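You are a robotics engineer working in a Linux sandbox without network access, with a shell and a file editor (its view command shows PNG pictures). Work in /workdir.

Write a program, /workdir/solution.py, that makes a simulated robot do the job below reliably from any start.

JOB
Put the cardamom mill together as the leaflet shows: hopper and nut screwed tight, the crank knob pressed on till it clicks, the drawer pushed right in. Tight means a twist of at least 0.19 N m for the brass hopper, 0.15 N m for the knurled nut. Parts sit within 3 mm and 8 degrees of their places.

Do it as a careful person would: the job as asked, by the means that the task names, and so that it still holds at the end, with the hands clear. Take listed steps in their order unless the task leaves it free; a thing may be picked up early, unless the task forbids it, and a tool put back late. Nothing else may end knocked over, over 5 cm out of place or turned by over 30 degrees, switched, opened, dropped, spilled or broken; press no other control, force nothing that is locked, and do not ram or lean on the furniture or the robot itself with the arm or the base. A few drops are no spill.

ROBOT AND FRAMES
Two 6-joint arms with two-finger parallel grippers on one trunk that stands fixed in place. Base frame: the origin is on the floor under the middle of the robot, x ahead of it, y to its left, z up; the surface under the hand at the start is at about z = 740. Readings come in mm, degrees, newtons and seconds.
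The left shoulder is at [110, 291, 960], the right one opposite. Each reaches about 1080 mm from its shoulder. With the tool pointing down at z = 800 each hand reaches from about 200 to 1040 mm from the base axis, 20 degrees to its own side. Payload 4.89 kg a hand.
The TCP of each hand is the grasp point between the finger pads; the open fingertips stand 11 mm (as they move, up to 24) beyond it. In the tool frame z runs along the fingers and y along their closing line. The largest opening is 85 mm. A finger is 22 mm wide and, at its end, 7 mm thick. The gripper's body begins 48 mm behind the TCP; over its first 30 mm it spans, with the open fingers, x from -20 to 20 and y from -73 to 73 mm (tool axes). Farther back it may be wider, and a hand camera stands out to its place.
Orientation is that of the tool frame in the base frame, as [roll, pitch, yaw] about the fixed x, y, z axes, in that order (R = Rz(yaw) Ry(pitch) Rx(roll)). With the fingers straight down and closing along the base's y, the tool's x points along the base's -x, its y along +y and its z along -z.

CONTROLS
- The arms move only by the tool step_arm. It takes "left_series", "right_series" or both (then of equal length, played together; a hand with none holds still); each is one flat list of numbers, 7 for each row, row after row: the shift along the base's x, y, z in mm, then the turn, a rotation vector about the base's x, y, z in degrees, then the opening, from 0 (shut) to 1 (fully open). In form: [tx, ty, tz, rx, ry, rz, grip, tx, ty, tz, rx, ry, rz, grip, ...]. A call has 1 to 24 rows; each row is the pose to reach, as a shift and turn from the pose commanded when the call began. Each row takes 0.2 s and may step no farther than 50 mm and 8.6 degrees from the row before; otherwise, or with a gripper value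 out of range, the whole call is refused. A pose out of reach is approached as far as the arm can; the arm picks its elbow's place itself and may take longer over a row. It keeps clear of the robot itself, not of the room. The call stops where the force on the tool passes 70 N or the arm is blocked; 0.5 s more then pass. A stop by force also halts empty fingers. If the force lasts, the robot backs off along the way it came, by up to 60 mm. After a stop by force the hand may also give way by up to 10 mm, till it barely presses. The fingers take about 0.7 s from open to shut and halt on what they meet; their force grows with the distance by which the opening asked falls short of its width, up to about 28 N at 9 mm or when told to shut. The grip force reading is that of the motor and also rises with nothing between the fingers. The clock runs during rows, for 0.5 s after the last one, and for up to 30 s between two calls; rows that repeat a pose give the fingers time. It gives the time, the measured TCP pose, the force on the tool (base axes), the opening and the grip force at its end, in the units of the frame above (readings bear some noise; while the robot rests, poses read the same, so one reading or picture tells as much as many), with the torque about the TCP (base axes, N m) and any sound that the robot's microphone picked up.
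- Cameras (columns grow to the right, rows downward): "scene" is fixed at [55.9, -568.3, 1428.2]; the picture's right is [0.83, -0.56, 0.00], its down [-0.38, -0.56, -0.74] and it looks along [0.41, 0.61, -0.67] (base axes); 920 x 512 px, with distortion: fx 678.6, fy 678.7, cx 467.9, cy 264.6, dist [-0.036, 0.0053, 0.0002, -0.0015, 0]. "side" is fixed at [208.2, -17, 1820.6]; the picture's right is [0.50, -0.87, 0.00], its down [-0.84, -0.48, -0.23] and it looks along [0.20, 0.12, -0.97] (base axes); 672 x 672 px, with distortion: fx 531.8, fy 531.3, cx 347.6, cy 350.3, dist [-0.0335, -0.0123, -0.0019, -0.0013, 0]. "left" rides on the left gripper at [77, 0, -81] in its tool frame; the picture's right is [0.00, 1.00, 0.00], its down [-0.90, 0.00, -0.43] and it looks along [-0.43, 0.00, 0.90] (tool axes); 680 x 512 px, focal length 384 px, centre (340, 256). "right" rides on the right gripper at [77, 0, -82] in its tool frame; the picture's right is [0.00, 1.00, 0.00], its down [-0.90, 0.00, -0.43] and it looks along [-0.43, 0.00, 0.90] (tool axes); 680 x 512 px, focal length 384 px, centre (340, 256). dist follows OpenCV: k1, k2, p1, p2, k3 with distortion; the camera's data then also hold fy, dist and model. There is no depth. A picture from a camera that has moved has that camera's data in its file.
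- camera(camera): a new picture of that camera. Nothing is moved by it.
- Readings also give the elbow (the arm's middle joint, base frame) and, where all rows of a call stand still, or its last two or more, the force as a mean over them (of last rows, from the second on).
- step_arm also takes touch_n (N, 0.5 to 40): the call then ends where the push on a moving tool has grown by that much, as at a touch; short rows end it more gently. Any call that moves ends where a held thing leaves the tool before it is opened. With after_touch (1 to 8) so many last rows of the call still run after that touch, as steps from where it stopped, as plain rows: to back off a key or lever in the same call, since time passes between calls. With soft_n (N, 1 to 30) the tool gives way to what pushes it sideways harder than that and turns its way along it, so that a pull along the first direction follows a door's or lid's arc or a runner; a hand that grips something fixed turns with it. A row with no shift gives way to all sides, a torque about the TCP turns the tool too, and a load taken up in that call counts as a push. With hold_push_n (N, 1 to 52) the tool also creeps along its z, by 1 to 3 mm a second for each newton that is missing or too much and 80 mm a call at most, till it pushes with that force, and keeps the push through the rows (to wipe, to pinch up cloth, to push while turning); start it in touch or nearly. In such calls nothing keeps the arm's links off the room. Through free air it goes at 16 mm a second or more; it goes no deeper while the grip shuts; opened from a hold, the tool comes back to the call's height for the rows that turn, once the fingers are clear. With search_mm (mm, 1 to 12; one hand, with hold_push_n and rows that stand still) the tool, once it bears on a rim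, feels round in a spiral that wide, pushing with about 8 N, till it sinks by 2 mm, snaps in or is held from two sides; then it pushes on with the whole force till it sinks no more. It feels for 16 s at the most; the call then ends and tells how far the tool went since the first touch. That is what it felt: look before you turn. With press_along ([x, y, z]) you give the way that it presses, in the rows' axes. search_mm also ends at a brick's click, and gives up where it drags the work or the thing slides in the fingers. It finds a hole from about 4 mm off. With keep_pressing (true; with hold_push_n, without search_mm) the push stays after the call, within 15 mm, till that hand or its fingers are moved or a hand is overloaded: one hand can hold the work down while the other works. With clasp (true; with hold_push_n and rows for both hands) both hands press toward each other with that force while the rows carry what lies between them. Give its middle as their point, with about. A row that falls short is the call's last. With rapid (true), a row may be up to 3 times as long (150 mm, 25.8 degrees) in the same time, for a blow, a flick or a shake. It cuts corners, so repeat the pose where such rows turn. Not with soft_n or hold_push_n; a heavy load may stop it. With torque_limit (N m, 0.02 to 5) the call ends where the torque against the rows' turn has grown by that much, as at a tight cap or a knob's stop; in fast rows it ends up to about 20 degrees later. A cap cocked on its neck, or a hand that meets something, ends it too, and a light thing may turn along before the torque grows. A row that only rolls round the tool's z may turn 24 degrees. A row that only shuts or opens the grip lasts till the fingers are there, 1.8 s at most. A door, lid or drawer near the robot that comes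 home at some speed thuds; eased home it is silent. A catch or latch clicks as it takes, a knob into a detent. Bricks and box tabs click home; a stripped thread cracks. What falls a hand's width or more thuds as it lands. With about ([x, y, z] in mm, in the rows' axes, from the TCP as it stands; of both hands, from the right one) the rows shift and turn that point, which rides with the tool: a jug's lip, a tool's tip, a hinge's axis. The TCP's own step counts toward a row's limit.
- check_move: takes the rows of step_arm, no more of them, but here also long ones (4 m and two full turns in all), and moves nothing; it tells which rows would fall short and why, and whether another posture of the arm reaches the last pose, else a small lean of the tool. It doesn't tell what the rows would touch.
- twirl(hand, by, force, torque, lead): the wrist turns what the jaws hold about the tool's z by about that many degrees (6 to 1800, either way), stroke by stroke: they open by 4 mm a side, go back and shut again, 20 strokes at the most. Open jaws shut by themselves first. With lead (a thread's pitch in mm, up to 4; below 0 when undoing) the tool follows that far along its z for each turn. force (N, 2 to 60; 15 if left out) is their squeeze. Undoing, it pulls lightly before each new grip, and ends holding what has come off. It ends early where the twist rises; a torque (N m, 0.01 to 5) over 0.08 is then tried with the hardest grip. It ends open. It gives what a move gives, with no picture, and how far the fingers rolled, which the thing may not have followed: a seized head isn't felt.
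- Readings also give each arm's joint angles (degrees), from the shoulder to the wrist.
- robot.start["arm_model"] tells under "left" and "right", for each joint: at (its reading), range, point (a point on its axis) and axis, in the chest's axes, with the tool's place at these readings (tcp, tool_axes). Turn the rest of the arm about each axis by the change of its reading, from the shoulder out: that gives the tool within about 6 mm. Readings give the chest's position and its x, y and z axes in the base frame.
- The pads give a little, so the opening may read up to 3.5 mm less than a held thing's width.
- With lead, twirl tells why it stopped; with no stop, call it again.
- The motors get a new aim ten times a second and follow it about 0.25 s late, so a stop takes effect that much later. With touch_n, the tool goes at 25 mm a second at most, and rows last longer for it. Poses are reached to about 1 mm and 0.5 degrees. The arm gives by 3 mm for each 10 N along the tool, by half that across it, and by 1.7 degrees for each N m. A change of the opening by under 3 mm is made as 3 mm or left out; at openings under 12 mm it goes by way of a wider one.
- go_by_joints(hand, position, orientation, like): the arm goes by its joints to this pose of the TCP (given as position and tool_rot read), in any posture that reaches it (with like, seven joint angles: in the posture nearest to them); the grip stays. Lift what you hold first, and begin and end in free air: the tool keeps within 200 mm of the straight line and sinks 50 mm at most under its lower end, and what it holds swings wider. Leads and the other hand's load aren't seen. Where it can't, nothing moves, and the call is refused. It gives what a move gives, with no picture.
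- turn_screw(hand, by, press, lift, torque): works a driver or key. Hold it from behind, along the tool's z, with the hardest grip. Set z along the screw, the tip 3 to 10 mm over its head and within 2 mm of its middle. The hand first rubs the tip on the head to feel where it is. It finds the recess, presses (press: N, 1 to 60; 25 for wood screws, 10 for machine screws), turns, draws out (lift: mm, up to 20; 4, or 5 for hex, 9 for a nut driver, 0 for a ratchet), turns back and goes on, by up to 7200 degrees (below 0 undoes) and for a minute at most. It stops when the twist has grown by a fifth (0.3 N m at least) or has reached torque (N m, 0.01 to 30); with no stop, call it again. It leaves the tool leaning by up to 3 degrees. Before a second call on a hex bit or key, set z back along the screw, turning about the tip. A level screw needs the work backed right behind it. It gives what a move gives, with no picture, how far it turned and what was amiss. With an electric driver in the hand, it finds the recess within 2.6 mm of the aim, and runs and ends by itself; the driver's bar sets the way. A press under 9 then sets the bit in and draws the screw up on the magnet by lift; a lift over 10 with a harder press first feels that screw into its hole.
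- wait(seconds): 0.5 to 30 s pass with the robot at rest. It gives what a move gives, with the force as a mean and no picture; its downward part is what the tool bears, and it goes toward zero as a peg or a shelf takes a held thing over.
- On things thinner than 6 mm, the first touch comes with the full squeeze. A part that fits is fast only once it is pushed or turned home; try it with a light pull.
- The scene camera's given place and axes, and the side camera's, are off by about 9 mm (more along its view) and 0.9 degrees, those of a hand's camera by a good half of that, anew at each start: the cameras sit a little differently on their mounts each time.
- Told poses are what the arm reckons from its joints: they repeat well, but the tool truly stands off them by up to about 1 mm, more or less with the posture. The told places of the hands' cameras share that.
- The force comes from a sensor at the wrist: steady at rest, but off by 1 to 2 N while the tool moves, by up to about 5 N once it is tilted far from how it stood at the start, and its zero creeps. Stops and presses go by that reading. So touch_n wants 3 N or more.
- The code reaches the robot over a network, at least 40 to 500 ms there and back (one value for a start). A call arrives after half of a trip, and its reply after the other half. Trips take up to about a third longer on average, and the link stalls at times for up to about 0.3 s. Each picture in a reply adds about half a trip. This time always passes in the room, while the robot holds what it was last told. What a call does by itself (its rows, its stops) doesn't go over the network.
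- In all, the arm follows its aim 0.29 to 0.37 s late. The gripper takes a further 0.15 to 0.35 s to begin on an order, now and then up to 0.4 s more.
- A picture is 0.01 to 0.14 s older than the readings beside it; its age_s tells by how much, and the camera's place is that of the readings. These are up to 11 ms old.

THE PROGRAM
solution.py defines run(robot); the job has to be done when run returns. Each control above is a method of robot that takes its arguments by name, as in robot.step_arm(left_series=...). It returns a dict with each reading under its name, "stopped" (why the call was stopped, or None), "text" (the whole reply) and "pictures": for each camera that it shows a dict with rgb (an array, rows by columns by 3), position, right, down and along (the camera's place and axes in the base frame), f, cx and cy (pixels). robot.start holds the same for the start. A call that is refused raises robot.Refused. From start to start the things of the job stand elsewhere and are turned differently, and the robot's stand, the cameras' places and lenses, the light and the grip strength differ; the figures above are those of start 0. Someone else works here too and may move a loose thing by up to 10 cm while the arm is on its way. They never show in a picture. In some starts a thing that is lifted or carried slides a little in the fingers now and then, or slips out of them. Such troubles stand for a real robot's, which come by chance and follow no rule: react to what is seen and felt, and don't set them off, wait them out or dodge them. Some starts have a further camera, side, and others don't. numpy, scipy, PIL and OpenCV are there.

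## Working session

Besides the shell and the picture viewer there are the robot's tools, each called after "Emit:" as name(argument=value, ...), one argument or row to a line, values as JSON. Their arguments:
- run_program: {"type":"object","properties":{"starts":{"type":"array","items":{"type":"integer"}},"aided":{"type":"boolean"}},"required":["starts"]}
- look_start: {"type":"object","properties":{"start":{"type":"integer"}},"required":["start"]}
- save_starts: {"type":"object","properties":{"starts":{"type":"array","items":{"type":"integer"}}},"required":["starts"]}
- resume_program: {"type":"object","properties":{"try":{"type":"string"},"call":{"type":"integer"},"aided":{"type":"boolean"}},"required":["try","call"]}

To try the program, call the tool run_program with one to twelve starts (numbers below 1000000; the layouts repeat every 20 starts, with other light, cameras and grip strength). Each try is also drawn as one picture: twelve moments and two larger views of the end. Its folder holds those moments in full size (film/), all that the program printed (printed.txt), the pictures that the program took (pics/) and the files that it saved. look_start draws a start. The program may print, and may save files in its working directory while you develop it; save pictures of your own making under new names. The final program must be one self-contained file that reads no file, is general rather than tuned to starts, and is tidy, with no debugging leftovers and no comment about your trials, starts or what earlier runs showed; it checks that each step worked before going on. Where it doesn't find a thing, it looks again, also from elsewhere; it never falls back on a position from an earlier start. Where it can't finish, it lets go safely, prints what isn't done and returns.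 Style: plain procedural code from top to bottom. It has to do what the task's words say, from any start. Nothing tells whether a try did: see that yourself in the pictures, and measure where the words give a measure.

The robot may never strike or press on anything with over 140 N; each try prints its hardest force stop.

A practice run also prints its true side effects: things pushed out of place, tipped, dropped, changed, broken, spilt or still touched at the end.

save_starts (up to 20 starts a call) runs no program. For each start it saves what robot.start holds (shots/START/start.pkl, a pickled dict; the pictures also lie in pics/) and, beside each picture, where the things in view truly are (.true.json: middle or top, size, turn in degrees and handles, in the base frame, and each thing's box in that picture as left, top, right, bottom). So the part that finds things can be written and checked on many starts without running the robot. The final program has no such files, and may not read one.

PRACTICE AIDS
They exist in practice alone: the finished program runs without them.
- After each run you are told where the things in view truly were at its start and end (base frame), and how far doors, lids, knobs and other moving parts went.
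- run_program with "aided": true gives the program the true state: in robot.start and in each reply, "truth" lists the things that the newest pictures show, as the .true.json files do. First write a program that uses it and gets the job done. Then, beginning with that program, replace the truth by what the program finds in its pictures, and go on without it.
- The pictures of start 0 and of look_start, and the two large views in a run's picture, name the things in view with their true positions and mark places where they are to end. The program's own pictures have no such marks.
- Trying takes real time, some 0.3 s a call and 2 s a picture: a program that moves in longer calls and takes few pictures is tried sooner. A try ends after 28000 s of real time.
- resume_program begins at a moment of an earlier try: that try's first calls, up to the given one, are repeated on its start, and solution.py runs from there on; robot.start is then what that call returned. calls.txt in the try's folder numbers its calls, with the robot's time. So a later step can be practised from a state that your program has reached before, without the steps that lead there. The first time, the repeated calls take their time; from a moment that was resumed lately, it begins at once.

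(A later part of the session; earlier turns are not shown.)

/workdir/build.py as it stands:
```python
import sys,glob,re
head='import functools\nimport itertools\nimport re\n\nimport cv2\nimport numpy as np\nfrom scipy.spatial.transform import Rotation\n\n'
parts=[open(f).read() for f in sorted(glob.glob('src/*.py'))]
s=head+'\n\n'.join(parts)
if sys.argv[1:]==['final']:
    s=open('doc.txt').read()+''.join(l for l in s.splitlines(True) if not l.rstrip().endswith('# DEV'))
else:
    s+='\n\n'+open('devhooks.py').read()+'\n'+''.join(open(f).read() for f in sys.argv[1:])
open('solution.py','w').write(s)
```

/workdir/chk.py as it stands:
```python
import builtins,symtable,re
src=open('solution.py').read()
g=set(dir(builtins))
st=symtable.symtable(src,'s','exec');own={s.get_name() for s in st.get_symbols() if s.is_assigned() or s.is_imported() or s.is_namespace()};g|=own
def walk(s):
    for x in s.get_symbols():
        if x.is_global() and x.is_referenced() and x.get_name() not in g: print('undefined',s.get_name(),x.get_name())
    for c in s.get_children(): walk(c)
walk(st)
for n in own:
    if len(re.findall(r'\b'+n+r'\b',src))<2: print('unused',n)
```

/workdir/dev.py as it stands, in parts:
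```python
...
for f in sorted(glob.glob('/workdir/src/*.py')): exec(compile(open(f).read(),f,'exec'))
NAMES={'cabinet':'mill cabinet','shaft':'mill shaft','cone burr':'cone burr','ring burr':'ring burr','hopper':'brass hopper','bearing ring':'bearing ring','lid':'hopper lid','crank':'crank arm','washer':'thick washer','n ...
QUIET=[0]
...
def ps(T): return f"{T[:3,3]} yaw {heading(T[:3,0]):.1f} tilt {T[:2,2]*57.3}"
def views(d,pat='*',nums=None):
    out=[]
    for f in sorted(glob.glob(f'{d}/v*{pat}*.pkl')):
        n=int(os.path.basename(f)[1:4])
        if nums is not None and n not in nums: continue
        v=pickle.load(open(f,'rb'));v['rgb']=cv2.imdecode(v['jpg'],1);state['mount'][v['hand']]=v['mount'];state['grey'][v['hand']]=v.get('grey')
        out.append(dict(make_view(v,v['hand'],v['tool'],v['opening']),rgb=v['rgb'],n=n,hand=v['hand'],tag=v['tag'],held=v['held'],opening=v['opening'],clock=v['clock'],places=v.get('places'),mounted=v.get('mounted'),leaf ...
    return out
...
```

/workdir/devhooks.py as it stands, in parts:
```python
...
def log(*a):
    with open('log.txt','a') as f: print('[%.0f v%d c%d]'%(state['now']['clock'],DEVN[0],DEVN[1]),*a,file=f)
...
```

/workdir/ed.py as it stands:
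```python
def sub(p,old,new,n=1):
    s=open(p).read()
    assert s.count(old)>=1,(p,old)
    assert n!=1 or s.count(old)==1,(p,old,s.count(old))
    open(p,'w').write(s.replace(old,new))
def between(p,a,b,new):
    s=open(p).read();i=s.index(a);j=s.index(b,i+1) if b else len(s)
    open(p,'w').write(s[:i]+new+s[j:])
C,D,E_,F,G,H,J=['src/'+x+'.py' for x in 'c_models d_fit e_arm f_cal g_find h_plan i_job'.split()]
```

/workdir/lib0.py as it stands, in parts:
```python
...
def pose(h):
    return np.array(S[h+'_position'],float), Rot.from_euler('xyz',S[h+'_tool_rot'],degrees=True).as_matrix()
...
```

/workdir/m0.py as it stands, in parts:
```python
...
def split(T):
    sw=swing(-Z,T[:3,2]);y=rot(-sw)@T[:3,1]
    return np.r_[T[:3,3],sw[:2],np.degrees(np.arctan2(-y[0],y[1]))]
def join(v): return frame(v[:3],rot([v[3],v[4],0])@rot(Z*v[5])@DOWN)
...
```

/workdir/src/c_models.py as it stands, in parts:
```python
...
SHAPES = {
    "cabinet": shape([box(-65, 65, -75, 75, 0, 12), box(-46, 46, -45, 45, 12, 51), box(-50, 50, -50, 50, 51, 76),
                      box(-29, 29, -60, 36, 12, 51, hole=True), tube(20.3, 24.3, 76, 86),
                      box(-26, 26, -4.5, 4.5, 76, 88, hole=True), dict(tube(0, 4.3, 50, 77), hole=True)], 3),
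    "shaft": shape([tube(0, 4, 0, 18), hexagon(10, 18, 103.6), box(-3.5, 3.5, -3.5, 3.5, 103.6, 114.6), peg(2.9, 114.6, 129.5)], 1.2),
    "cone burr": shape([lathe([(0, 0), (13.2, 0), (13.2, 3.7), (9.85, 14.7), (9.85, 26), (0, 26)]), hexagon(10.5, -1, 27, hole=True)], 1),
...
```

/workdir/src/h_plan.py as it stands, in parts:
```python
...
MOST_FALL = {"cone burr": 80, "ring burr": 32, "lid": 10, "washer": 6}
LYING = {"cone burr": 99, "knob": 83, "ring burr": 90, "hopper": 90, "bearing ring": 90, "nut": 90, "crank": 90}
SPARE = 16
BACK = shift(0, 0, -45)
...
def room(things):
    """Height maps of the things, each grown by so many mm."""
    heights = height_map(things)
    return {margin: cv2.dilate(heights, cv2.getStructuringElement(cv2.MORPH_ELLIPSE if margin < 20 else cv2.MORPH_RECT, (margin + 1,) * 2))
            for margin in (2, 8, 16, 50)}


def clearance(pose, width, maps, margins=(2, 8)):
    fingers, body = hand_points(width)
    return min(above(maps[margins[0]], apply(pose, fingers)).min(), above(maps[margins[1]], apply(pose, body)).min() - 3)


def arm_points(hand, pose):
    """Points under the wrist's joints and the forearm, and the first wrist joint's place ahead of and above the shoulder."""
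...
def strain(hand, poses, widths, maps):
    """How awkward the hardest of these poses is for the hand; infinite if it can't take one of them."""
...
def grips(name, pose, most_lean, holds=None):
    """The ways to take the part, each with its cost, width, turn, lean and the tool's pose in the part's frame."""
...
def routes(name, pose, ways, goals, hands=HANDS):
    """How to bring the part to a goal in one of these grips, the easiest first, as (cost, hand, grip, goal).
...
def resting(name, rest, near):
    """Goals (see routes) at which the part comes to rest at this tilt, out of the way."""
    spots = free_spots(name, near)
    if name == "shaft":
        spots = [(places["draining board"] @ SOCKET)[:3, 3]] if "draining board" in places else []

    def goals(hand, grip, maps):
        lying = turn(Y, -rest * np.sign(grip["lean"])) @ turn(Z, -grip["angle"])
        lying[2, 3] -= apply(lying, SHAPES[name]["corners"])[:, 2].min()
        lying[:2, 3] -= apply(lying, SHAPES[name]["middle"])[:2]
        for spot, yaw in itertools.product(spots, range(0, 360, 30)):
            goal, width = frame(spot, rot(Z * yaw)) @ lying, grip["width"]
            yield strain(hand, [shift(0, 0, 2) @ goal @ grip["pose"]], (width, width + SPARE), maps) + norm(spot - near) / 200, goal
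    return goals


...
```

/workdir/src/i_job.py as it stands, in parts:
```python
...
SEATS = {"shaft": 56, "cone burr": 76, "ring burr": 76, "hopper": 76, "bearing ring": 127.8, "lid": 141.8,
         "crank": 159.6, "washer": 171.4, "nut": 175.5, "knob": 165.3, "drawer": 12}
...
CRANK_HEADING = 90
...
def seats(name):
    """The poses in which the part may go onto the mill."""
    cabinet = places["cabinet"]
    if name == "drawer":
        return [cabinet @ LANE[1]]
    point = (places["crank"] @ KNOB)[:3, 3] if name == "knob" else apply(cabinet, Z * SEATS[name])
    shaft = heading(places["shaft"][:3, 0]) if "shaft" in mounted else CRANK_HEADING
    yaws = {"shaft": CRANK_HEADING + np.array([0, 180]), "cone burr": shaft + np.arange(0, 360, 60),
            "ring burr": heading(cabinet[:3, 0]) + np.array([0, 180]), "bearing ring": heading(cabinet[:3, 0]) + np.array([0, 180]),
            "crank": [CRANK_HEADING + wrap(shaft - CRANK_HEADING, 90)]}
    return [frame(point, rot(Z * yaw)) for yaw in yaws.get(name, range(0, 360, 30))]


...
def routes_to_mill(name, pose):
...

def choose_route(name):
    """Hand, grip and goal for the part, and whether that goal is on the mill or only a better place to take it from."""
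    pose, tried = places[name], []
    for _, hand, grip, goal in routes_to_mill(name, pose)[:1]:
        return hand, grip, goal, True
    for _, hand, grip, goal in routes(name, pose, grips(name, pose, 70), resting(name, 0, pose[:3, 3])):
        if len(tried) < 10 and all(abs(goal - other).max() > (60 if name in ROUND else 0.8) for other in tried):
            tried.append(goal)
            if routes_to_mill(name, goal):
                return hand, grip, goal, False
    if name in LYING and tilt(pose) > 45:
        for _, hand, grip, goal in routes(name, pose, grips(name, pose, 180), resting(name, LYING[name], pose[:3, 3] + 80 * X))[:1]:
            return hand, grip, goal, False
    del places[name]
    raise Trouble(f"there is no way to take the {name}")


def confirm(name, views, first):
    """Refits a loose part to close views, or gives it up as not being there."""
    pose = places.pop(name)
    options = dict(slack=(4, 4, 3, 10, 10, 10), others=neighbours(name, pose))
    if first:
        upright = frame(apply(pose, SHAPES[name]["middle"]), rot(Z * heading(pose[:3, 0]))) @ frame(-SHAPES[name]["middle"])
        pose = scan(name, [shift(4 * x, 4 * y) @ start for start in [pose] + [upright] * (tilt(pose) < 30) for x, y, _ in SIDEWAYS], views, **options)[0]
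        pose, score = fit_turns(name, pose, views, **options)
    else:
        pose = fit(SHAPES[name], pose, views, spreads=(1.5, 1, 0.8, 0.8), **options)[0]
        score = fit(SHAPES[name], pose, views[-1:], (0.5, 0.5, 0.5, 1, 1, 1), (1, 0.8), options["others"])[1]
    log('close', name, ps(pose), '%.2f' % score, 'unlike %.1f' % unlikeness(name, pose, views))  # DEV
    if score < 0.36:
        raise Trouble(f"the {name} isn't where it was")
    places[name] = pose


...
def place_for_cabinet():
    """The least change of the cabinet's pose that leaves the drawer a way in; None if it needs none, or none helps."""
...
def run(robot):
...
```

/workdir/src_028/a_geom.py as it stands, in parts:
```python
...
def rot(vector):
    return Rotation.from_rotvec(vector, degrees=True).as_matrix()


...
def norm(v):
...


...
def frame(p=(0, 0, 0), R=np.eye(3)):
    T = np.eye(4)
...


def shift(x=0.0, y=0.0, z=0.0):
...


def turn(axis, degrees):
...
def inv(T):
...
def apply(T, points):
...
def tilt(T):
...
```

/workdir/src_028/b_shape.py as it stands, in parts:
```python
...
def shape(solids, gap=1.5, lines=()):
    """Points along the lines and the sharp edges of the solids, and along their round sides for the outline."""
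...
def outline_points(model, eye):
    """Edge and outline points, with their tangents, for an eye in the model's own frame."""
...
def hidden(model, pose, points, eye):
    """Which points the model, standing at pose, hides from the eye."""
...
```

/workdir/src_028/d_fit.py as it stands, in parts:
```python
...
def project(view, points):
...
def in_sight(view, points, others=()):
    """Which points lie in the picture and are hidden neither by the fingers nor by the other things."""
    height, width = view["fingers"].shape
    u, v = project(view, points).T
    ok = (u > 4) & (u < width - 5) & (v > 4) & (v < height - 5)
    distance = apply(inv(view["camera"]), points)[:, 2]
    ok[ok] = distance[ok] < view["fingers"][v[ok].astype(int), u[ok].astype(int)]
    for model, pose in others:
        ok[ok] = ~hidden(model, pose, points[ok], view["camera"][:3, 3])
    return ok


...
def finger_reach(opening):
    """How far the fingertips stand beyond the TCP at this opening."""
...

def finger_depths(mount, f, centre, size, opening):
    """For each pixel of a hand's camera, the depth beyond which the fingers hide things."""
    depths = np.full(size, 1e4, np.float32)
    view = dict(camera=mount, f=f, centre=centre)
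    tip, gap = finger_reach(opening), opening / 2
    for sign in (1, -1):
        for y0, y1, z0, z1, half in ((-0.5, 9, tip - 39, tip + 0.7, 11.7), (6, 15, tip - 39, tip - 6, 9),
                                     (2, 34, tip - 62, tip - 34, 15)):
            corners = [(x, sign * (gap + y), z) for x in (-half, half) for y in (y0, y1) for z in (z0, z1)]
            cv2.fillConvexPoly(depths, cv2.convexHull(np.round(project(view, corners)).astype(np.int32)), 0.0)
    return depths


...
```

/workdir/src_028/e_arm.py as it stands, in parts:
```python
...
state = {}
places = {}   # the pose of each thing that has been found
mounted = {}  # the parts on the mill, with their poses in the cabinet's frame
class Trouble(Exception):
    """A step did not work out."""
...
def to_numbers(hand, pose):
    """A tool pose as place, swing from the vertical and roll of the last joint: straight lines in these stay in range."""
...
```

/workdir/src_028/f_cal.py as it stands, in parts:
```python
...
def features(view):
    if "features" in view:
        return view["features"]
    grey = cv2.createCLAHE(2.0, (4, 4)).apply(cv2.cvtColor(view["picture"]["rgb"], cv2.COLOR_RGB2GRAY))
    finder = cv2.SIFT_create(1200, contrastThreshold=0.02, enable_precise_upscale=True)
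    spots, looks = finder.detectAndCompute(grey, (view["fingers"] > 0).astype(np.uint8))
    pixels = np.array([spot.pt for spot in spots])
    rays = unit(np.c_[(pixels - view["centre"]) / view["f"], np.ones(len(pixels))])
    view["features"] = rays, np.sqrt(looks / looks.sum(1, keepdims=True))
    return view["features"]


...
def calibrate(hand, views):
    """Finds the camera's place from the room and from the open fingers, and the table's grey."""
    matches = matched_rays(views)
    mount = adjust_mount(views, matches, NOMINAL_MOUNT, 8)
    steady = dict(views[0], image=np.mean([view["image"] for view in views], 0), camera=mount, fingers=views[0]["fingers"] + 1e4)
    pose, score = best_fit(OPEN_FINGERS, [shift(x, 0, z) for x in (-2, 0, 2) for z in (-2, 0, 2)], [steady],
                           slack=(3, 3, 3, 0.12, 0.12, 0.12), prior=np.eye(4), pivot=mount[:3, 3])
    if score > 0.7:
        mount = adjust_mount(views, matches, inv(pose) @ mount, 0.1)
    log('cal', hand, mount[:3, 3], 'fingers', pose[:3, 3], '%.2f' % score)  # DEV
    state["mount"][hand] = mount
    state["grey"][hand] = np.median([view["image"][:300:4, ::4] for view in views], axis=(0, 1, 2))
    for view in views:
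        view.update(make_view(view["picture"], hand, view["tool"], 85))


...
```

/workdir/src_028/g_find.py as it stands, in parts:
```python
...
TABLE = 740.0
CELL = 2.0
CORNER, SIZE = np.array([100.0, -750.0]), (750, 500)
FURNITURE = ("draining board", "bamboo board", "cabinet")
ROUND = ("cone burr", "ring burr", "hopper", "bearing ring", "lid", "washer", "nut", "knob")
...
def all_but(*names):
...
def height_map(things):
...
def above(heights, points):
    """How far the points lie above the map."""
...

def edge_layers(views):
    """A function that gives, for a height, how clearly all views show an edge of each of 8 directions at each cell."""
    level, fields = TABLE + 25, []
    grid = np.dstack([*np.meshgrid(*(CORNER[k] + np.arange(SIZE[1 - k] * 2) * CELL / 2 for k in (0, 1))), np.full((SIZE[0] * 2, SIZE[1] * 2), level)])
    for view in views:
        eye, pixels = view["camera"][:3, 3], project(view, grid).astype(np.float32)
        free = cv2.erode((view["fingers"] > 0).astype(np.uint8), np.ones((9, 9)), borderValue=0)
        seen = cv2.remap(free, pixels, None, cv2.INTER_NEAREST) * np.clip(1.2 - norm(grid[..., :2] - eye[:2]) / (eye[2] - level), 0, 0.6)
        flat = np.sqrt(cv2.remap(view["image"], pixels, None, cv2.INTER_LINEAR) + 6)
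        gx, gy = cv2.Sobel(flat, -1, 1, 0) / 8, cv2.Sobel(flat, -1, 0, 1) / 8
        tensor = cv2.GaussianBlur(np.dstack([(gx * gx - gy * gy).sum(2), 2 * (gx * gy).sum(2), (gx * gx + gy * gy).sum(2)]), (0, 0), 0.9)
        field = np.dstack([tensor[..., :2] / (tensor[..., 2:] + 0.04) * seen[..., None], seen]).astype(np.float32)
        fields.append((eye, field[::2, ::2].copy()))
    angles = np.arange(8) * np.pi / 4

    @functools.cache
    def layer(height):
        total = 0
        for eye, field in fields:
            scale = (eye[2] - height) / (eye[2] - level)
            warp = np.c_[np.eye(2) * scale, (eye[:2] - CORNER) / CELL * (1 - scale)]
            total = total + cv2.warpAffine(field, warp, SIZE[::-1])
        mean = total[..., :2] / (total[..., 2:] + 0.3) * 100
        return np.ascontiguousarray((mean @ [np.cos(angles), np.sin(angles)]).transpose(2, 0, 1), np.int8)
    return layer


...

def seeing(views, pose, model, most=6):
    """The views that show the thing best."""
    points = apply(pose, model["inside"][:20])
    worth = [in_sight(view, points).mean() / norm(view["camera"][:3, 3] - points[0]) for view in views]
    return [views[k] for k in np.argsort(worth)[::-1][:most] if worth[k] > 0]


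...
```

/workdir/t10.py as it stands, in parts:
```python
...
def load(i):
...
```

```bash
cd /workdir && cat > t13.py <<'E'
from dev import *
QUIET[0]=1
v=views('runs/029_start74',nums=[46])[0]
places.update(v['places']);SHAPES['leaflet']=v['leaflet'];mounted.update(v['mounted'])
state['breadth']=max([600] + [abs(places[name][1, 3]) + 390 for name in FURNITURE if name in places])
n='cone burr';pose=places[n];print(ps(pose),tilt(pose));print(ps(places['leaflet']),[h.min(0) for h in SHAPES['leaflet']['hulls'][:1]],[h.max(0) for h in SHAPES['leaflet']['hulls'][:1]])
maps=room(all_but(n))
for g in grips(n,pose,70):
    at=pose@g['pose'];w=g['width']
    if g['cost']>0.7: continue
    pts,out,up,ahead=arm_points('right',at)
    print(g['cost'],'%.0f'%g['angle'],g['lean'],to_numbers('right',at),'free %.1f %.1f'%(clearance(at,w,maps),clearance(at,w+16,maps)),'arm %.0f'%above(maps[50],pts).min(),out.round(),strain('right',[at,at@BACK],(w,w+16),maps))
E
python3 t13.py; /usr/bin/time -v python3 t5.py 0 2>&1 | grep -i "maximum res\|^0:"; python3 - <<'E'
import resource,subprocess
subprocess.run(['python3','t5.py','3'],cwd='/workdir');print(resource.getrusage(resource.RUSAGE_CHILDREN).ru_maxrss/1024)
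E
```

```text
[ 557.49 -346.16  752.78] yaw 116.3 tilt [56.6  -0.19] 98.95533157714979
[639.42 -61.29 740.  ] yaw -89.7 tilt [0. 0.] [array([-232.39,   -3.  ,   10.  ])] [array([221.54, 200.  ,  10.  ])]
0.0 163 40 [ 594.76 -346.29  760.18    0.19   58.96 -177.65] free -39.7 -39.7 arm 85 682.0 inf
0.6 163 40 [ 596.42 -346.29  761.17    0.19   58.96 -177.66] free -38.7 -38.7 arm 86 684.0 inf
0.25 163 40 [ 597.23 -346.3   759.79    0.19   58.96 -177.66] free -40.1 -40.1 arm 85 684.0 inf
0.0 163 50 [ 594.09 -346.29  762.35    0.16   48.96 -176.91] free -14.5 -14.5 arm 121 642.0 inf
0.6 163 50 [ 595.83 -346.29  763.86    0.16   48.96 -176.91] free -13.0 -13.0 arm 123 644.0 inf
0.25 163 50 [ 596.56 -346.29  761.96    0.16   48.96 -176.92] free -14.9 -14.9 arm 121 644.0 inf
0.0 163 60 [ 593.07 -346.28  764.08    0.13   38.96 -176.17] free -1.2 -0.2 arm 152 598.0 inf
0.6 163 60 [ 594.71 -346.29  766.1     0.13   38.96 -176.18] free 0.8 1.8 arm 154 600.0 inf
0.25 163 60 [ 595.54 -346.29  763.69    0.13   38.96 -176.18] free -1.6 -0.6 arm 152 601.0 inf
0.0 163 70 [ 591.55 -346.28  765.4     0.1    28.96 -175.44] free -0.6 0.5 arm 177 551.0 inf
0.6 163 70 [ 592.92 -346.28  767.87    0.1    28.96 -175.45] free 1.9 3.0 arm 180 553.0 inf
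0.25 163 70 [ 594.02 -346.29  765.01    0.1    28.96 -175.46] free -1.0 0.1 arm 177 554.0 inf
0.0 343 -70 [ 591.55 -346.28  765.4     0.1    28.96    4.56] free -0.6 0.5 arm 177 551.0 inf
0.6 343 -70 [ 592.92 -346.28  767.87    0.1    28.96    4.55] free 1.9 3.0 arm 180 553.0 0.9580942974916749
0.25 343 -70 [ 594.02 -346.29  765.01    0.1    28.96    4.54] free -1.0 0.1 arm 177 554.0 inf
0.0 343 -60 [ 593.07 -346.28  764.08    0.13   38.96    3.83] free -1.2 -0.2 arm 152 598.0 inf
0.6 343 -60 [ 594.71 -346.29  766.1     0.13   38.96    3.82] free 0.8 1.8 arm 154 600.0 inf
0.25 343 -60 [ 595.54 -346.29  763.69    0.13   38.96    3.82] free -1.6 -0.6 arm 152 601.0 inf
0.0 343 -50 [ 594.09 -346.29  762.35    0.16   48.96    3.09] free -14.5 -14.5 arm 121 642.0 inf
0.6 343 -50 [ 595.83 -346.29  763.86    0.16   48.96    3.09] free -13.0 -13.0 arm 123 644.0 inf
0.25 343 -50 [ 596.56 -346.29  761.96    0.16   48.96    3.08] free -14.9 -14.9 arm 121 644.0 inf
0.0 343 -40 [ 594.76 -346.29  760.18    0.19   58.96    2.35] free -39.7 -39.7 arm 85 682.0 inf
0.6 343 -40 [ 596.42 -346.29  761.17    0.19   58.96    2.34] free -38.7 -38.7 arm 86 684.0 inf
0.25 343 -40 [ 597.23 -346.3   759.79    0.19   58.96    2.34] free -40.1 -40.1 arm 85 684.0 inf
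3: shaftcol [ 0.15 -0.19 -0.29] 34s
581.59765625
```

```bash
cd /workdir && python3 - <<'E'
from ed import *
sub(D,'''    height, width = view["fingers"].shape
    u, v = project(view, points).T
    ok = (u > 4) & (u < width - 5) & (v > 4) & (v < height - 5)
    distance = apply(inv(view["camera"]), points)[:, 2]
    ok[ok] = distance[ok] < view["fingers"][v[ok].astype(int), u[ok].astype(int)]
''','''    height, width = view["open"].shape
    u, v = project(view, points).T
    ok = (u > 4) & (u < width - 5) & (v > 4) & (v < height - 5)
    ok[ok] = view["open"][v[ok].astype(int), u[ok].astype(int)]
''')
between(D,'def finger_depths',None,'''def past_fingers(mount, f, centre, size, opening):
    """The pixels of a hand's camera that its fingers leave open."""
    mask = np.ones(size, np.uint8)
    view = dict(camera=mount, f=f, centre=centre)
    tip, gap = finger_reach(opening), opening / 2
    for sign in (1, -1):
        for y0, y1, z0, z1, half in ((-0.5, 9, tip - 39, tip + 0.7, 11.7), (6, 15, tip - 39, tip - 6, 9),
                                     (2, 34, tip - 62, tip - 34, 15)):
            corners = [(x, sign * (gap + y), z) for x in (-half, half) for y in (y0, y1) for z in (z0, z1)]
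            cv2.fillConvexPoly(mask, cv2.convexHull(np.round(project(view, corners)).astype(np.int32)), 0)
    return mask


def make_view(picture, hand, tool_pose, opening):
    image = cv2.GaussianBlur(picture["rgb"].astype(np.float32), (0, 0), 0.6)
    centre, mount = np.array([picture["cx"], picture["cy"]]) - 0.5, state["mount"][hand]
    return dict(picture=picture, image=image, f=picture["f"], centre=centre, tool=tool_pose, camera=tool_pose @ mount,
                grain=2.5 * float(np.median(norm(np.diff(np.sqrt(image[::3] + 6), axis=1)))), grey=state["grey"].get(hand),
                open=past_fingers(mount, picture["f"], centre, image.shape[:2], opening))
''')
sub(F,'(view["fingers"] > 0).astype(np.uint8))','view["open"])')
sub(F,'image=np.mean([view["image"] for view in views], 0), camera=mount, fingers=views[0]["fingers"] + 1e4)','image=sum(view["image"] for view in views) / len(views), camera=mount, open=np.ones_like(views[0]["open"]))')
between(G,'def edge_layers','def seeing','''def edge_field(view, level):
    """The view's edges on a map at this level, as vectors at twice their angle, and how well each cell is seen."""
    eye, fine = view["camera"][:3, 3], (SIZE[1] * 2, SIZE[0] * 2)
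    lens = np.array([[view["f"], 0, view["centre"][0]], [0, view["f"], view["centre"][1]], [0, 0, 1]])
    warp = lens @ view["camera"][:3, :3].T @ np.c_[X * CELL / 2, Y * CELL / 2, [*CORNER, level] - eye]
    tensor = np.zeros((*SIZE, 3), np.float32)
    for channel in cv2.split(view["image"]):
        flat = np.sqrt(cv2.warpPerspective(channel, warp, fine, flags=cv2.INTER_LINEAR | cv2.WARP_INVERSE_MAP) + 6)
        gx, gy = cv2.Sobel(flat, -1, 1, 0, scale=1 / 8), cv2.Sobel(flat, -1, 0, 1, scale=1 / 8)
        for k, (a, b) in enumerate(((gx, gx), (gx, gy), (gy, gy))):
            tensor[..., k] += cv2.GaussianBlur(a * b, (0, 0), 0.9)[::2, ::2]
    xx, xy, yy = cv2.split(tensor)
    seen = cv2.erode(view["open"], np.ones((9, 9)), borderValue=0)
    seen = cv2.warpPerspective(seen, warp * [2, 2, 1], SIZE[::-1], flags=cv2.INTER_NEAREST | cv2.WARP_INVERSE_MAP)
    ys, xs = np.ogrid[:SIZE[0], :SIZE[1]]
    away = np.hypot(CORNER[0] + CELL * xs - eye[0], CORNER[1] + CELL * ys - eye[1]) / (eye[2] - level)
    seen = 1000 * seen * np.clip(1.2 - away, 0, 0.6).astype(np.float32)
    return np.dstack([(xx - yy) / (xx + yy + 0.04) * seen, 2 * xy / (xx + yy + 0.04) * seen, seen]).astype(np.int16)


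def edge_layers(views):
    """A function that gives, for a height, how clearly all views show an edge of each of 4 directions at each cell.
    An edge at right angles to one of these counts below 0."""
    level = TABLE + 25
    fields = [(view["camera"][:3, 3], edge_field(view, level)) for view in views]
    angles = np.arange(4) * np.pi / 4

    @functools.lru_cache(32)
    def layer(height):
        total = 0
        for eye, field in fields:
            scale = (eye[2] - height) / (eye[2] - level)
            warp = np.c_[np.eye(2) * scale, (eye[:2] - CORNER) / CELL * (1 - scale)]
            total = total + cv2.warpAffine(field, warp, SIZE[::-1])
        x, y, seen = cv2.split(total.astype(np.float32))
        return [(100 * (x * float(np.cos(a)) + y * float(np.sin(a))) / (seen + 300)).astype(np.int8) for a in angles]
    return layer


def candidates(name, rest, layer, feet, count):
    """The poses at which the edges of a thing, resting so and seen from above, match best."""
    model, R = SHAPES[name], rot(Y * rest)
    base = frame(R=R) @ frame(-model["middle"])
    base[2, 3] -= apply(base, model["corners"])[:, 2].min()
    points, tangents = outline_points(model, apply(inv(base), Z * 5000))
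    points, tangents = apply(base, points), tangents @ R.T
    top = ~hidden(model, base, points, Z * 5000) & (abs(tangents[:, 2]) < 0.8)
    chosen = np.random.default_rng(0).permutation(np.flatnonzero(top))[:70]
    points, normals = points[chosen], np.arctan2(tangents[chosen, 1], tangents[chosen, 0]) + np.pi / 2
    swept = min(model["reach"], 100) * (abs(np.sin(np.radians(rest))) if name in ROUND else 1)
    rim = int(norm(points[:, :2]).max() / CELL) + 1 if name not in FURNITURE else 90
    rows, columns = SIZE[0] - 2 * rim, SIZE[1] - 2 * rim
    best, which, poses = np.full((rows, columns), -9999, np.int16), np.zeros((rows, columns), np.int16), []
    for foot, yaw in itertools.product(feet, np.linspace(0, 360, int(swept * 1.7) + 1, endpoint=False)):
        offsets = np.round(points @ rot(Z * yaw)[:2].T / CELL).astype(int) + rim
        directions = np.round((normals + np.radians(yaw)) * 8 / np.pi).astype(int) % 8
        total = np.zeros((rows, columns), np.int16)
        for (i, j), direction, height in zip(offsets, directions, np.round((points[:, 2] + foot) / 3) * 3):
            count_in = np.add if direction < 4 else np.subtract
            count_in(total, layer(height)[direction % 4][j:j + rows, i:i + columns], out=total)
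        which[total > best] = len(poses)
        np.maximum(best, total, out=best)
        poses.append(shift(0, 0, foot) @ turn(Z, yaw) @ base)
    found = []
    for _ in range(count):
        j, i = np.unravel_index(best.argmax(), best.shape)
        found.append(shift(*(CORNER + CELL * np.array([i + rim, j + rim]))) @ poses[which[j, i]])
        best[max(0, j - 4):j + 5, max(0, i - 4):i + 5] = -9999
    return found


''')
between(J,'def choose_route','def confirm','''def detours(name, pose, rest, most_lean, onward):
    """As a list of one, the easiest route that sets the part down at this tilt so that there is a route onward."""
    tried = []
    for route in routes(name, pose, grips(name, pose, most_lean), resting(name, rest, pose[:3, 3])):
        goal = route[3]
        mark = np.r_[goal[:3, 3] / 60, goal[:3, 2 if name in ROUND else 0] / 0.6]
        if len(tried) < 12 and all(norm(mark - other) > 1 for other in tried):
            tried.append(mark)
            if onward(goal):
                return [route]
    return []


def choose_route(name):
    """Hand, grip and goal for the part, and whether that goal is on the mill or only a better place to take it from."""
    def stand_up(pose):
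        return detours(name, pose, 0, 70, lambda goal: routes_to_mill(name, goal))

    pose = places[name]
    direct = routes_to_mill(name, pose)
    found = direct or stand_up(pose)
    if not found and name in LYING and tilt(pose) > 45:
        found = detours(name, pose, LYING[name], 180, lambda goal: routes_to_mill(name, goal) or stand_up(goal))
    if not found:
        del places[name]
        raise Trouble(f"there is no way to take the {name}")
    return *found[0][1:], bool(direct)


''')
E
python3 build.py; python3 chk.py; export OMP_NUM_THREADS=1 OPENBLAS_NUM_THREADS=1; python3 t14.py; cat t10.py | head -40
```

```text
unused os
unused json
unused run
import now 46 peak 0 cpu 1
views now 121 peak 121 cpu 1
cal now 147 peak 200 cpu 3
from dev import *
QUIET[0]=1
def load(i):
    P,SHAPES['leaflet'],_,_=pickle.load(open(f'places{i}.pkl','rb'));places.clear();places.update(P);mounted.clear()
for i in (3,4,8):
    load(i);print(ps(places['crank']))
    for n in list(SEATS)[:6]: places[n]=seats(n)[0];mounted.append(n)
    maps=room(all_but('crank'))
    for c,a,l,g in grips('crank',places['crank'],0):
        print(a,l,clearance(places['crank']@g,19.8,maps),[strain(h,[places['crank']@g],[19.8,36],maps) for h in HANDS],fall('crank',seats('crank')[0],g,maps))
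load(3);C=places['cabinet'];L=places['leaflet'];print(ps(C),ps(L))
for a in (0,-12,-24):
    c=C@turn(Z,a);things = {**all_but(*GRIPS), "cabinet": c, "hopper": c @ shift(0, 0, 94)};maps=room(things)
    s=c@shift(0,-94,14);print(a,apply(inv(L)@s,SHAPES['drawer']['corners'])[:,1].max(),above(room(all_but(*GRIPS,'cabinet'))[2],apply(s,SHAPES['drawer']['corners'])).min())
    print([(an,l,round(float(clearance(s@g,56,maps))),round(float(clearance(c@LANE[1]@g,56,maps)))) for k,an,l,g in grips('drawer',s,40) if k==0])
    print([[round(float(clearance(p,0,maps))) for p in o] for o in pushes(c,52)])Traceback (most recent call last):
  File "/workdir/t14.py", line 16, in <module>
    layer=edge_layers(V);rep('layers')
  File "/workdir/src/g_find.py", line 83, in edge_layers
    fields = [(view["camera"][:3, 3], edge_field(view, level)) for view in views]
                                      ~~~~~~~~~~^^^^^^^^^^^^^
  File "/workdir/src/g_find.py", line 75, in edge_field
    seen = 1000 * seen * np.clip(1.2 - away, 0, 0.6).astype(np.float32)
           ~~~~~^~~~~~
OverflowError: Python integer 1000 out of bounds for uint8
```

```bash
cd /workdir && python3 - <<'E'
from ed import *
sub(G,'seen = 1000 * seen * np.clip(1.2 - away, 0, 0.6).astype(np.float32)','seen = seen * np.clip(1.2 - away, 0, 0.6).astype(np.float32) * 1000')
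E
export OMP_NUM_THREADS=1 OPENBLAS_NUM_THREADS=1; python3 t14.py;  (python3 t5.py 0 1 2 3 4 5 6 7 8 9 > o1.txt 2>&1 &); time python3 t5.py 10 11 12 13 14 15 16 17 18 19 > o2.txt 2>&1; sleep 15; cat o1.txt o2.txt | cut -c1-220
```

```text
import now 46 peak 0 cpu 0
views now 121 peak 121 cpu 0
cal now 147 peak 200 cpu 2
layers now 199 peak 197 cpu 3
cabinet now 199 peak 199 cpu 7
leaflet now 199 peak 199 cpu 7
hopper now 225 peak 225 cpu 16
shaft now 225 peak 225 cpu 34
end now 213 peak 0 cpu 34
route now 213 peak 225 cpu 34
0: shaftcol [ 0.16 -0.17 -0.21] 34s
1: shaftcol [ 0.17 -0.25 -0.23] 33s
2: shaftcol [ 0.15 -0.24 -0.25] 33s
3: shaftcol [ 0.15 -0.19 -0.29] 38s
4: shaftcol [ 0.17 -0.23 -0.25] 37s
5: shaftcol [ 0.18 -0.24 -0.26] 34s
6: shaftcol [ 0.17 -0.22 -0.29] 38s
7: shaftcol [ 0.17 -0.22 -0.29] 38s
8: shaftcol [ 0.17 -0.18 -0.22] 35s
9: shaftcol [ 0.19 -0.28 -0.28] 37s
10: shaftcol [ 0.18 -0.23 -0.26] 34s
11: shaftcol [ 0.17 -0.23 -0.2 ] 35s
12: shaftcol [ 0.14 -0.14 -0.24] 35s
13: shaftcol [ 0.18 -0.31 -0.15] 36s
14: shaftcol [ 0.17 -0.25 -0.38] 36s
15: shaftcol [ 0.18 -0.26 -0.27] 32s
16: shaftcol [ 0.15 -0.17 -0.32] 36s
17: [crank [ 1.  -1.2 -2.3] t0 y-1] shaftcol [ 0.16 -0.2  -0.23] 37s
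18: shaftcol [ 0.17 -0.24 -0.2 ] 37s
19: shaftcol [ 0.13 -0.15 -0.23] 40s
real	5m56.960s
user	5m49.536s
sys	0m1.159s
```

```bash
cd /workdir && cat > t15.py <<'E'
"""planner stress test with dropped parts: t15.py seed n"""
from dev import *
import sys,collections
QUIET[0]=1
rng=np.random.default_rng(int(sys.argv[1]));res=collections.defaultdict(list);bad=[]
names=list(SEATS)
RESTS={'shaft':[90],'cone burr':[0,99,99,180],'ring burr':[0,90],'hopper':[0,90,180],'bearing ring':[0,180],'lid':[0],'crank':[0,170,90],'washer':[0],'nut':[0,90,180],'knob':[0,83,83,180],'drawer':[0,180]}
for it in range(int(sys.argv[2])):
    i=rng.integers(20);n=names[it%len(names)] if len(sys.argv)<4 else sys.argv[3]
    P,SHAPES['leaflet'],_,_=pickle.load(open(f'places{i}.pkl','rb'));places.clear();places.update(P);mounted.clear()
    state['breadth']=max([600] + [abs(places[name][1, 3]) + 390 for name in FURNITURE if name in places])
    G=place_for_cabinet() if i in(3,8) else None
    if G is not None: places['cabinet']=G
    C=places['cabinet']
    for m in names[:names.index(n)]: places[m]=seats(m)[0];mounted[m]=inv(C)@places[m]
    rest=rng.choice(RESTS[n]);H=height_map(all_but(n));o=places[n][:3,3]
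    for _ in range(100):
        p=o+(C[:3,3]-o)*rng.uniform(0,0.8)+rng.normal(0,35,3)
        T=turn(Z,rng.uniform(0,360))@turn(X if n=='crank' and rest==90 else Y,rest)@frame(-SHAPES[n]['middle']);T[:2,3]+=p[:2]
        c=apply(T,SHAPES[n]['corners']);h=c[:,2]-above(H,c)
        if h.max()==h.min() and h.max()<755: T[2,3]+=h.max()-c[:,2].min();break
    else: continue
    places[n]=T;t0=time.time();out='loop'
    try:
        for k in range(4):
            hand,g,goal,direct=choose_route(n);places[n]=goal
            if direct: out=str(k);break
    except Trouble: out='NO'
    if out in('NO','loop'): bad.append((int(i),n,T))
    res[n,int(rest)].append(out+('(%.0fs)'%(time.time()-t0) if time.time()-t0>12 else ''))
for k in sorted(res): print(k,' '.join(res[k]))
pickle.dump(bad,open(f'bad{sys.argv[1]}.pkl','wb'))
E
export OMP_NUM_THREADS=1 OPENBLAS_NUM_THREADS=1; (python3 t15.py 1 132 > o1.txt 2>&1 &); time python3 t15.py 2 132 > o2.txt 2>&1; sleep 25; cat o1.txt o2.txt | sort
```

```text
('bearing ring', 0) 0 0 0 0
('bearing ring', 0) 0 0 0 0 0 0
('bearing ring', 180) 2 2 2 2 2 2
('bearing ring', 180) 2 2 2 2 2 2 2 2
('cone burr', 0) 0 0 0
('cone burr', 0) 0 0 0
('cone burr', 180) 2 2
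('cone burr', 180) 2 2
('cone burr', 99) 2 2 1 1 2 2 1
('cone burr', 99) 2 2 2 2 1 1 2
('crank', 0) 0 0 0 0
('crank', 0) 0 0 0 0 0
('crank', 170) 2
('crank', 170) 2 2
('crank', 90) 1 1 1 1 1
('crank', 90) 1 1 1 1 2 2 1
('drawer', 0) 0 0 0 0
('drawer', 0) 0 NO 1 0 0 0 0
('drawer', 180) NO NO NO NO NO
('drawer', 180) NO NO NO NO NO NO NO NO
('hopper', 0) 0 0 0
('hopper', 0) 0 0 0 0 0 0 0 0
('hopper', 180) 2 2
('hopper', 180) 2 2 2 2 2
('hopper', 90) 1 1
('hopper', 90) 1 2 1 2
('knob', 0) 0
('knob', 0) 0 0 0 0
('knob', 180) 1 1 1
('knob', 180) 1 1 1 1 1
('knob', 83) 0 0 0 1 NO 2
('knob', 83) 1 0 0 0 0
('lid', 0) 0 0 0 0 0 0 0 0 0 0 0 0
('lid', 0) 0 0 0 0 0 0 0 0 0 0 0 0
('nut', 0) 0 0 0 0 1 0
('nut', 0) 0 0 NO 1 0 0
('nut', 180) 2 2 2
('nut', 180) 2 2 2 2 2
('nut', 90) 1
('nut', 90) 2 1 NO
('ring burr', 0) 0 0 0 0 0 0
('ring burr', 0) 0 0 0 0 0 0 0 0 0 0
('ring burr', 90) 1 0
('ring burr', 90) 2 1 2 1 1 0
('shaft', 90) NO NO 0 NO NO 1 0 0 NO NO NO NO
('shaft', 90) NO NO NO 0 NO NO NO NO NO NO 0 0
('washer', 0) 0 0 NO 0 0 0 0 0 0 0 0 0
('washer', 0) 0 NO 0 0 0 0 0 0 0 0 0 0
real	4m13.176s
user	4m10.044s
sys	0m1.546s
```

```bash
cd /workdir && python3 - <<'E'
from ed import *
sub(H,'    if name == "shaft":\n        spots','    if name == "shaft" and rest == 0:\n        spots')
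sub(H,'"crank": 90}','"crank": 90, "shaft": 90}')
sub(J,'"shaft": CRANK_HEADING + np.array([0, 180])','"shaft": CRANK_HEADING + np.arange(0, 360, 90)')
E
cat > t16.py <<'E'
from dev import *
QUIET[0]=1
names=list(SEATS)
for i,n,T in pickle.load(open('bad1.pkl','rb'))+pickle.load(open('bad2.pkl','rb')):
    if n=='drawer' and tilt(T)>100: continue
    P,SHAPES['leaflet'],_,_=pickle.load(open(f'places{i}.pkl','rb'));places.clear();places.update(P);mounted.clear()
    state['breadth']=max([600] + [abs(places[name][1, 3]) + 390 for name in FURNITURE if name in places])
    G=place_for_cabinet() if i in(3,8) else None
    if G is not None: places['cabinet']=G
    C=places['cabinet']
    for m in names[:names.index(n)]: places[m]=seats(m)[0];mounted[m]=inv(C)@places[m]
    places[n]=T;out='loop';t0=time.time()
    maps=room(all_but(n));gs=list(grips(n,T,180))
    fr=np.array([min(clearance(T@g['pose'],w,maps) for w in(g['width'],g['width']+16)) for g in gs])
    try:
        for k in range(4):
            hand,g,goal,direct=choose_route(n);places[n]=goal
            if direct: out=f"{k} {hand} lean {g['lean']}";break
    except Trouble: out='NO'
    print(i,n,'tilt %.0f'%tilt(T),'in cab',apply(inv(C)@T,SHAPES[n]['middle']).round(),'at',T[:3,3].round(),'free grips',(fr>0).sum(),'of',len(gs),'best %.1f'%fr.max(),out,'%.0fs'%(time.time()-t0))
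E
export OMP_NUM_THREADS=1 OPENBLAS_NUM_THREADS=1; python3 t16.py
```

```text
9 shaft tilt 90 in cab [ 90. -60.   5.] at [ 644. -131.  745.] free grips 0 of 138 best -7.1 NO 0s
7 shaft tilt 90 in cab [109.  20.   5.] at [473. -89. 745.] free grips 0 of 138 best -13.4 NO 0s
7 washer tilt 0 in cab [81. 26.  2.] at [556. -75. 740.] free grips 0 of 1200 best -0.3 NO 1s
9 shaft tilt 90 in cab [102.  36.   5.] at [718. -34. 745.] free grips 0 of 138 best -1.8 NO 0s
15 shaft tilt 90 in cab [83. 39.  5.] at [428.  29. 745.] free grips 0 of 138 best -6.2 NO 0s
15 shaft tilt 90 in cab [ 79. 221.   5.] at [618. -53. 745.] free grips 0 of 138 best -5.6 NO 0s
4 shaft tilt 90 in cab [-21. 160.   5.] at [554. -85. 745.] free grips 0 of 138 best -5.0 NO 0s
18 shaft tilt 90 in cab [77. 26.  5.] at [ 546. -129.  745.] free grips 0 of 138 best -63.3 NO 0s
9 shaft tilt 90 in cab [ 99. -60.   5.] at [ 650. -122.  745.] free grips 0 of 138 best -4.3 NO 0s
1 shaft tilt 90 in cab [-34.  92.   5.] at [445. -63. 745.] free grips 0 of 138 best -17.1 NO 0s
16 shaft tilt 90 in cab [153.  -8.   5.] at [ 641. -302.  745.] free grips 27 of 138 best 5.0 0 right lean -80 0s
3 shaft tilt 90 in cab [-67. -88.   5.] at [ 610. -100.  745.] free grips 0 of 138 best -3.9 NO 0s
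13 drawer tilt 0 in cab [113. -61.  18.] at [493.  78. 740.] free grips 68 of 200 best 18.0 NO 3s
3 washer tilt 0 in cab [-80. -40.   2.] at [627. -94. 740.] free grips 0 of 1200 best -0.3 NO 1s
2 shaft tilt 90 in cab [ -67. -174.   15.] at [ 534. -215.  755.] free grips 0 of 138 best -9.1 NO 0s
19 shaft tilt 90 in cab [104. -50.   5.] at [899.  -5. 745.] free grips 0 of 138 best -11.9 NO 0s
10 nut tilt 0 in cab [  -7. -114.    7.] at [514. -81. 740.] free grips 0 of 1200 best -1.3 NO 1s
2 shaft tilt 90 in cab [  55. -140.    5.] at [ 598. -169.  745.] free grips 18 of 138 best 5.0 1 right lean -80 1s
7 shaft tilt 90 in cab [26. 87.  5.] at [667.   1. 745.] free grips 0 of 138 best -7.4 NO 0s
0 shaft tilt 90 in cab [106.  30.   5.] at [466.  21. 745.] free grips 0 of 138 best -5.0 NO 0s
6 knob tilt 83 in cab [112. -32.  23.] at [ 594. -167.  761.] free grips 0 of 136 best -5.9 NO 0s
15 shaft tilt 90 in cab [ 63. 103.   5.] at [609. -24. 745.] free grips 0 of 138 best -5.0 NO 0s
7 nut tilt 90 in cab [85.  2. 13.] at [528. -63. 753.] free grips 0 of 138 best -36.4 NO 0s
```

```bash
cd /workdir && python3 - <<'E'
import glob,re
for f in sorted(glob.glob('runs/02[6-9]*/log.txt')):
    L=open(f).read().splitlines()
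    for i,l in enumerate(L):
        if 'TROUBLE' in l and ('slipped' in l or "where it was" in l):
            prev=[x for x in L[:i] if '] close' in x or '] search' in x][-2 if 'where' in l else -1]
            nxt=[x for x in L[i:] if '] search' in x][:1]
            print(f[5:16],l[:70]);print('     ',prev[:110]);print('     ',nxt[0][:120] if nxt else None)
E
```

```text
027_start20 [341 v38 c83] TROUBLE hopper the cabinet isn't where it was
      [247 v34 c68] close hopper [508.12 477.2  739.09] yaw -51.0 tilt [-0.26 -0.13] 0.70 unlike 0.9
      [394 v50 c99] search cabinet [482.33  91.52 740.82] yaw -97.0 tilt [-0.05  0.09] 0.46 [0.18 0.08 0.06 0.06 0.04] [ 0.35 
027_start22 [496 v55 c136] TROUBLE crank the crank isn't where it was
      [456 v50 c123] close lid [406.77 431.06 739.76] yaw -2.2 tilt [ 0.22 -0.05] 0.80 unlike 0.2
      [549 v67 c152] search crank [ 644.95 -304.21  739.38] yaw -53.7 tilt [0.22 0.18] 0.64 [0.35 0.34 0.34 0.23 0.19] [ 0.99 
027_start23 [143 v16 c33] TROUBLE cabinet the cabinet isn't where it was
      [57 v12 c17] search washer [ 564.89 -183.12  758.84] yaw -2.6 tilt [3.82 4.64] 0.62 [0.29 0.29 0.02] [-0.04  0
      [197 v28 c49] search cabinet [714.73  38.86 741.08] yaw 66.9 tilt [-0.05  0.07] 0.57 [0.28 0.12 0.08 0.05 0.  ] [ 0.35 -
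027_start23 [549 v63 c142] TROUBLE lid the lid slipped out
      [538 v63 c138] close lid [607.35 314.19 750.27] yaw -111.5 tilt [-0.38 -0.27] 0.78 unlike 0.4
      [606 v75 c159] search lid [677.15 170.84 751.05] yaw 78.9 tilt [-0.3   0.43] 0.63 [ 0.3   0.3   0.3   0.01 -0.03] [ 0.19
027_start23 [1028 v107 c250] TROUBLE knob the cabinet isn't where it was
      [1007 v105 c243] close knob [ 643.25 -305.31  764.46] yaw 102.4 tilt [ -0.52 -52.04] 0.68 unlike 0.3
      [1102 v119 c273] search cabinet [715.29  36.25 741.37] yaw 60.7 tilt [-0.06  0.04] 0.47 [ 0.18  0.05  0.    0.   -0.02] 
027_start23 [1120 v121 c276] TROUBLE knob the knob isn't where it was
      [1102 v119 c273] search cabinet [715.29  36.25 741.37] yaw 60.7 tilt [-0.06  0.04] 0.47 [ 0.18  0.05  0.    0.
      [1176 v133 c292] search knob [ 640.26 -254.72  760.99] yaw -36.3 tilt [ -2.15 -56.79] 0.76 [0.3  0.3  0.3  0.16 0.05] [ 
027_start23 [1218 v137 c302] TROUBLE knob the cabinet isn't where it was
      [1198 v135 c295] close knob [ 640.09 -254.72  760.29] yaw -35.8 tilt [ -1.94 -56.74] 0.79 unlike 0.2
      [1287 v149 c323] search cabinet [716.16  36.88 742.3 ] yaw 60.6 tilt [-0.18 -0.12] 0.45 [0.16 0.04 0.03 0.02 0.01] [ 0.3
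028_start43 [859 v87 c231] TROUBLE knob the knob slipped out
      [848 v87 c227] close knob [ 642.79 -305.43  764.88] yaw 145.2 tilt [ -0.85 -51.93] 0.74 unlike 0.9
      [911 v99 c249] search cabinet [641.88  -5.72 742.16] yaw 46.5 tilt [-0.04 -0.06] 0.54 [0.18 0.11 0.09 0.08 0.01] [ 0.36 
028_start43 [1016 v110 c292] TROUBLE drawer the drawer isn't where it was
      [934 v102 c254] close knob [ 646.44 -305.52  760.77] yaw 70.3 tilt [-4.78 56.68] 0.69 unlike 1.5
      [1069 v122 c309] search drawer [574.1  202.51 750.13] yaw 151.5 tilt [-0.33 -0.04] 0.63 [0.35 0.34 0.3  0.29 0.29] [ 0.2
028_start53 [235 v34 c70] TROUBLE hopper the hopper isn't where it was
      [193 v29 c56] close ring burr [661.44 228.03 747.18] yaw -64.7 tilt [20.53 -1.3 ] 0.67 unlike 0.5
      [283 v46 c86] search hopper [588.34 435.05 739.71] yaw -111.6 tilt [-0.08 -0.76] 0.68 [0.24 0.22 0.21 0.16 0.07] [ 0.24 
028_start59 [877 v83 c235] TROUBLE drawer the drawer slipped out
      [867 v83 c231] close drawer [670.32 192.66 748.55] yaw -106.2 tilt [-0.32 -0.02] 0.64 unlike 1.4
      [930 v95 c252] search drawer [658.74  90.61 740.3 ] yaw -97.9 tilt [-0.04  0.01] 0.63 [0.32 0.28 0.28 0.26 0.25] [ 0.17 
029_start61 [247 v34 c67] TROUBLE hopper the hopper isn't where it was
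      [204 v29 c54] close ring burr [516.16 254.08 749.68] yaw -86.7 tilt [-0.03 -0.28] 0.85 unlike 0.8
      [299 v46 c83] search hopper [473.71 335.82 749.69] yaw 65.6 tilt [-0.05 -0.36] 0.75 [0.32 0.32 0.2  0.14 0.1 ] [ 0.41 -1
029_start66 [146 v23 c45] TROUBLE cone burr the cone burr slipped out
      [137 v23 c41] close cone burr [ 541.63 -322.63  738.75] yaw 57.5 tilt [-0.12  0.13] 0.58 unlike 0.8
      [202 v35 c62] search cone burr [ 547.88 -298.65  750.17] yaw 8.8 tilt [ 0.19 -0.91] 0.56 [0.18 0.07 0.06 0.05 0.03] [ 0.
029_start66 [283 v44 c86] TROUBLE ring burr the ring burr slipped out
      [276 v44 c83] close ring burr [700.02 323.04 739.71] yaw -45.5 tilt [-0.25  0.  ] 0.74 unlike 1.4
      [343 v56 c104] search ring burr [703.97 327.03 739.53] yaw 135.0 tilt [-0.3  -0.66] 0.68 [0.34 0.26 0.13 0.09 0.06] [ 0.
029_start66 [424 v65 c127] TROUBLE hopper the hopper slipped out
      [414 v65 c123] close hopper [568.38 345.46 745.16] yaw -4.5 tilt [ 0.72 10.52] 0.78 unlike 0.3
      [480 v77 c144] search hopper [555.32 350.38 740.24] yaw 4.7 tilt [-0.43 -0.25] 0.68 [0.23 0.22 0.16 0.12 0.09] [ 0.33 -0
029_start66 [1128 v129 c296] TROUBLE drawer the drawer slipped out
      [1120 v129 c293] close drawer [377.74 216.7  748.75] yaw 95.3 tilt [ 0.06 -0.18] 0.67 unlike 1.7
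      [1193 v141 c316] search drawer [379.56 243.53 749.83] yaw 95.3 tilt [-0.29 -0.72] 0.64 [0.32 0.29 0.28 0.28 0.24] [ 0.33
029_start70 [278 v35 c74] TROUBLE hopper the hopper isn't where it was
      [272 v34 c72] close hopper [482.01 308.36 749.54] yaw 64.2 tilt [ 0.01 -0.05] 0.80 unlike 0.7
      [342 v47 c91] search hopper [404.56 339.72 749.88] yaw 45.4 tilt [ 0.06 -0.1 ] 0.72 [0.28 0.28 0.18 0.13 0.1 ] [ 0.42 -1
029_start71 [937 v82 c233] TROUBLE drawer the cabinet isn't where it was
      [918 v80 c227] close drawer [299.69 190.54 748.57] yaw 27.7 tilt [-0.19 -0.42] 0.61 unlike 0.3
      [1014 v94 c256] search bamboo board [404.3  185.46 736.98] yaw -90.0 tilt [-0.18  0.27] 0.65 [0.33 0.21 0.2  0.19 0.18] 
029_start74 [207 v26 c58] TROUBLE cone burr the cone burr slipped out
      [199 v26 c54] close cone burr [ 490.7  -346.86  739.51] yaw -82.7 tilt [-0.18 -0.09] 0.60 unlike 1.1
      [261 v38 c75] search cone burr [ 502.14 -323.21  753.21] yaw 176.0 tilt [55.66 10.56] 0.62 [0.23 0.06 0.06 0.02] [ 0.01 
029_start75 [393 v41 c136] TROUBLE hopper the hopper slipped out
      [383 v41 c132] close hopper [565.38 475.62 739.19] yaw -81.8 tilt [-0.16  0.01] 0.68 unlike 0.9
      [450 v53 c154] search bamboo board [453.62 335.44 736.74] yaw -90.0 tilt [-0.17  0.22] 0.58 [0.27 0.18 0.14 0.13] [ 0.16
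```

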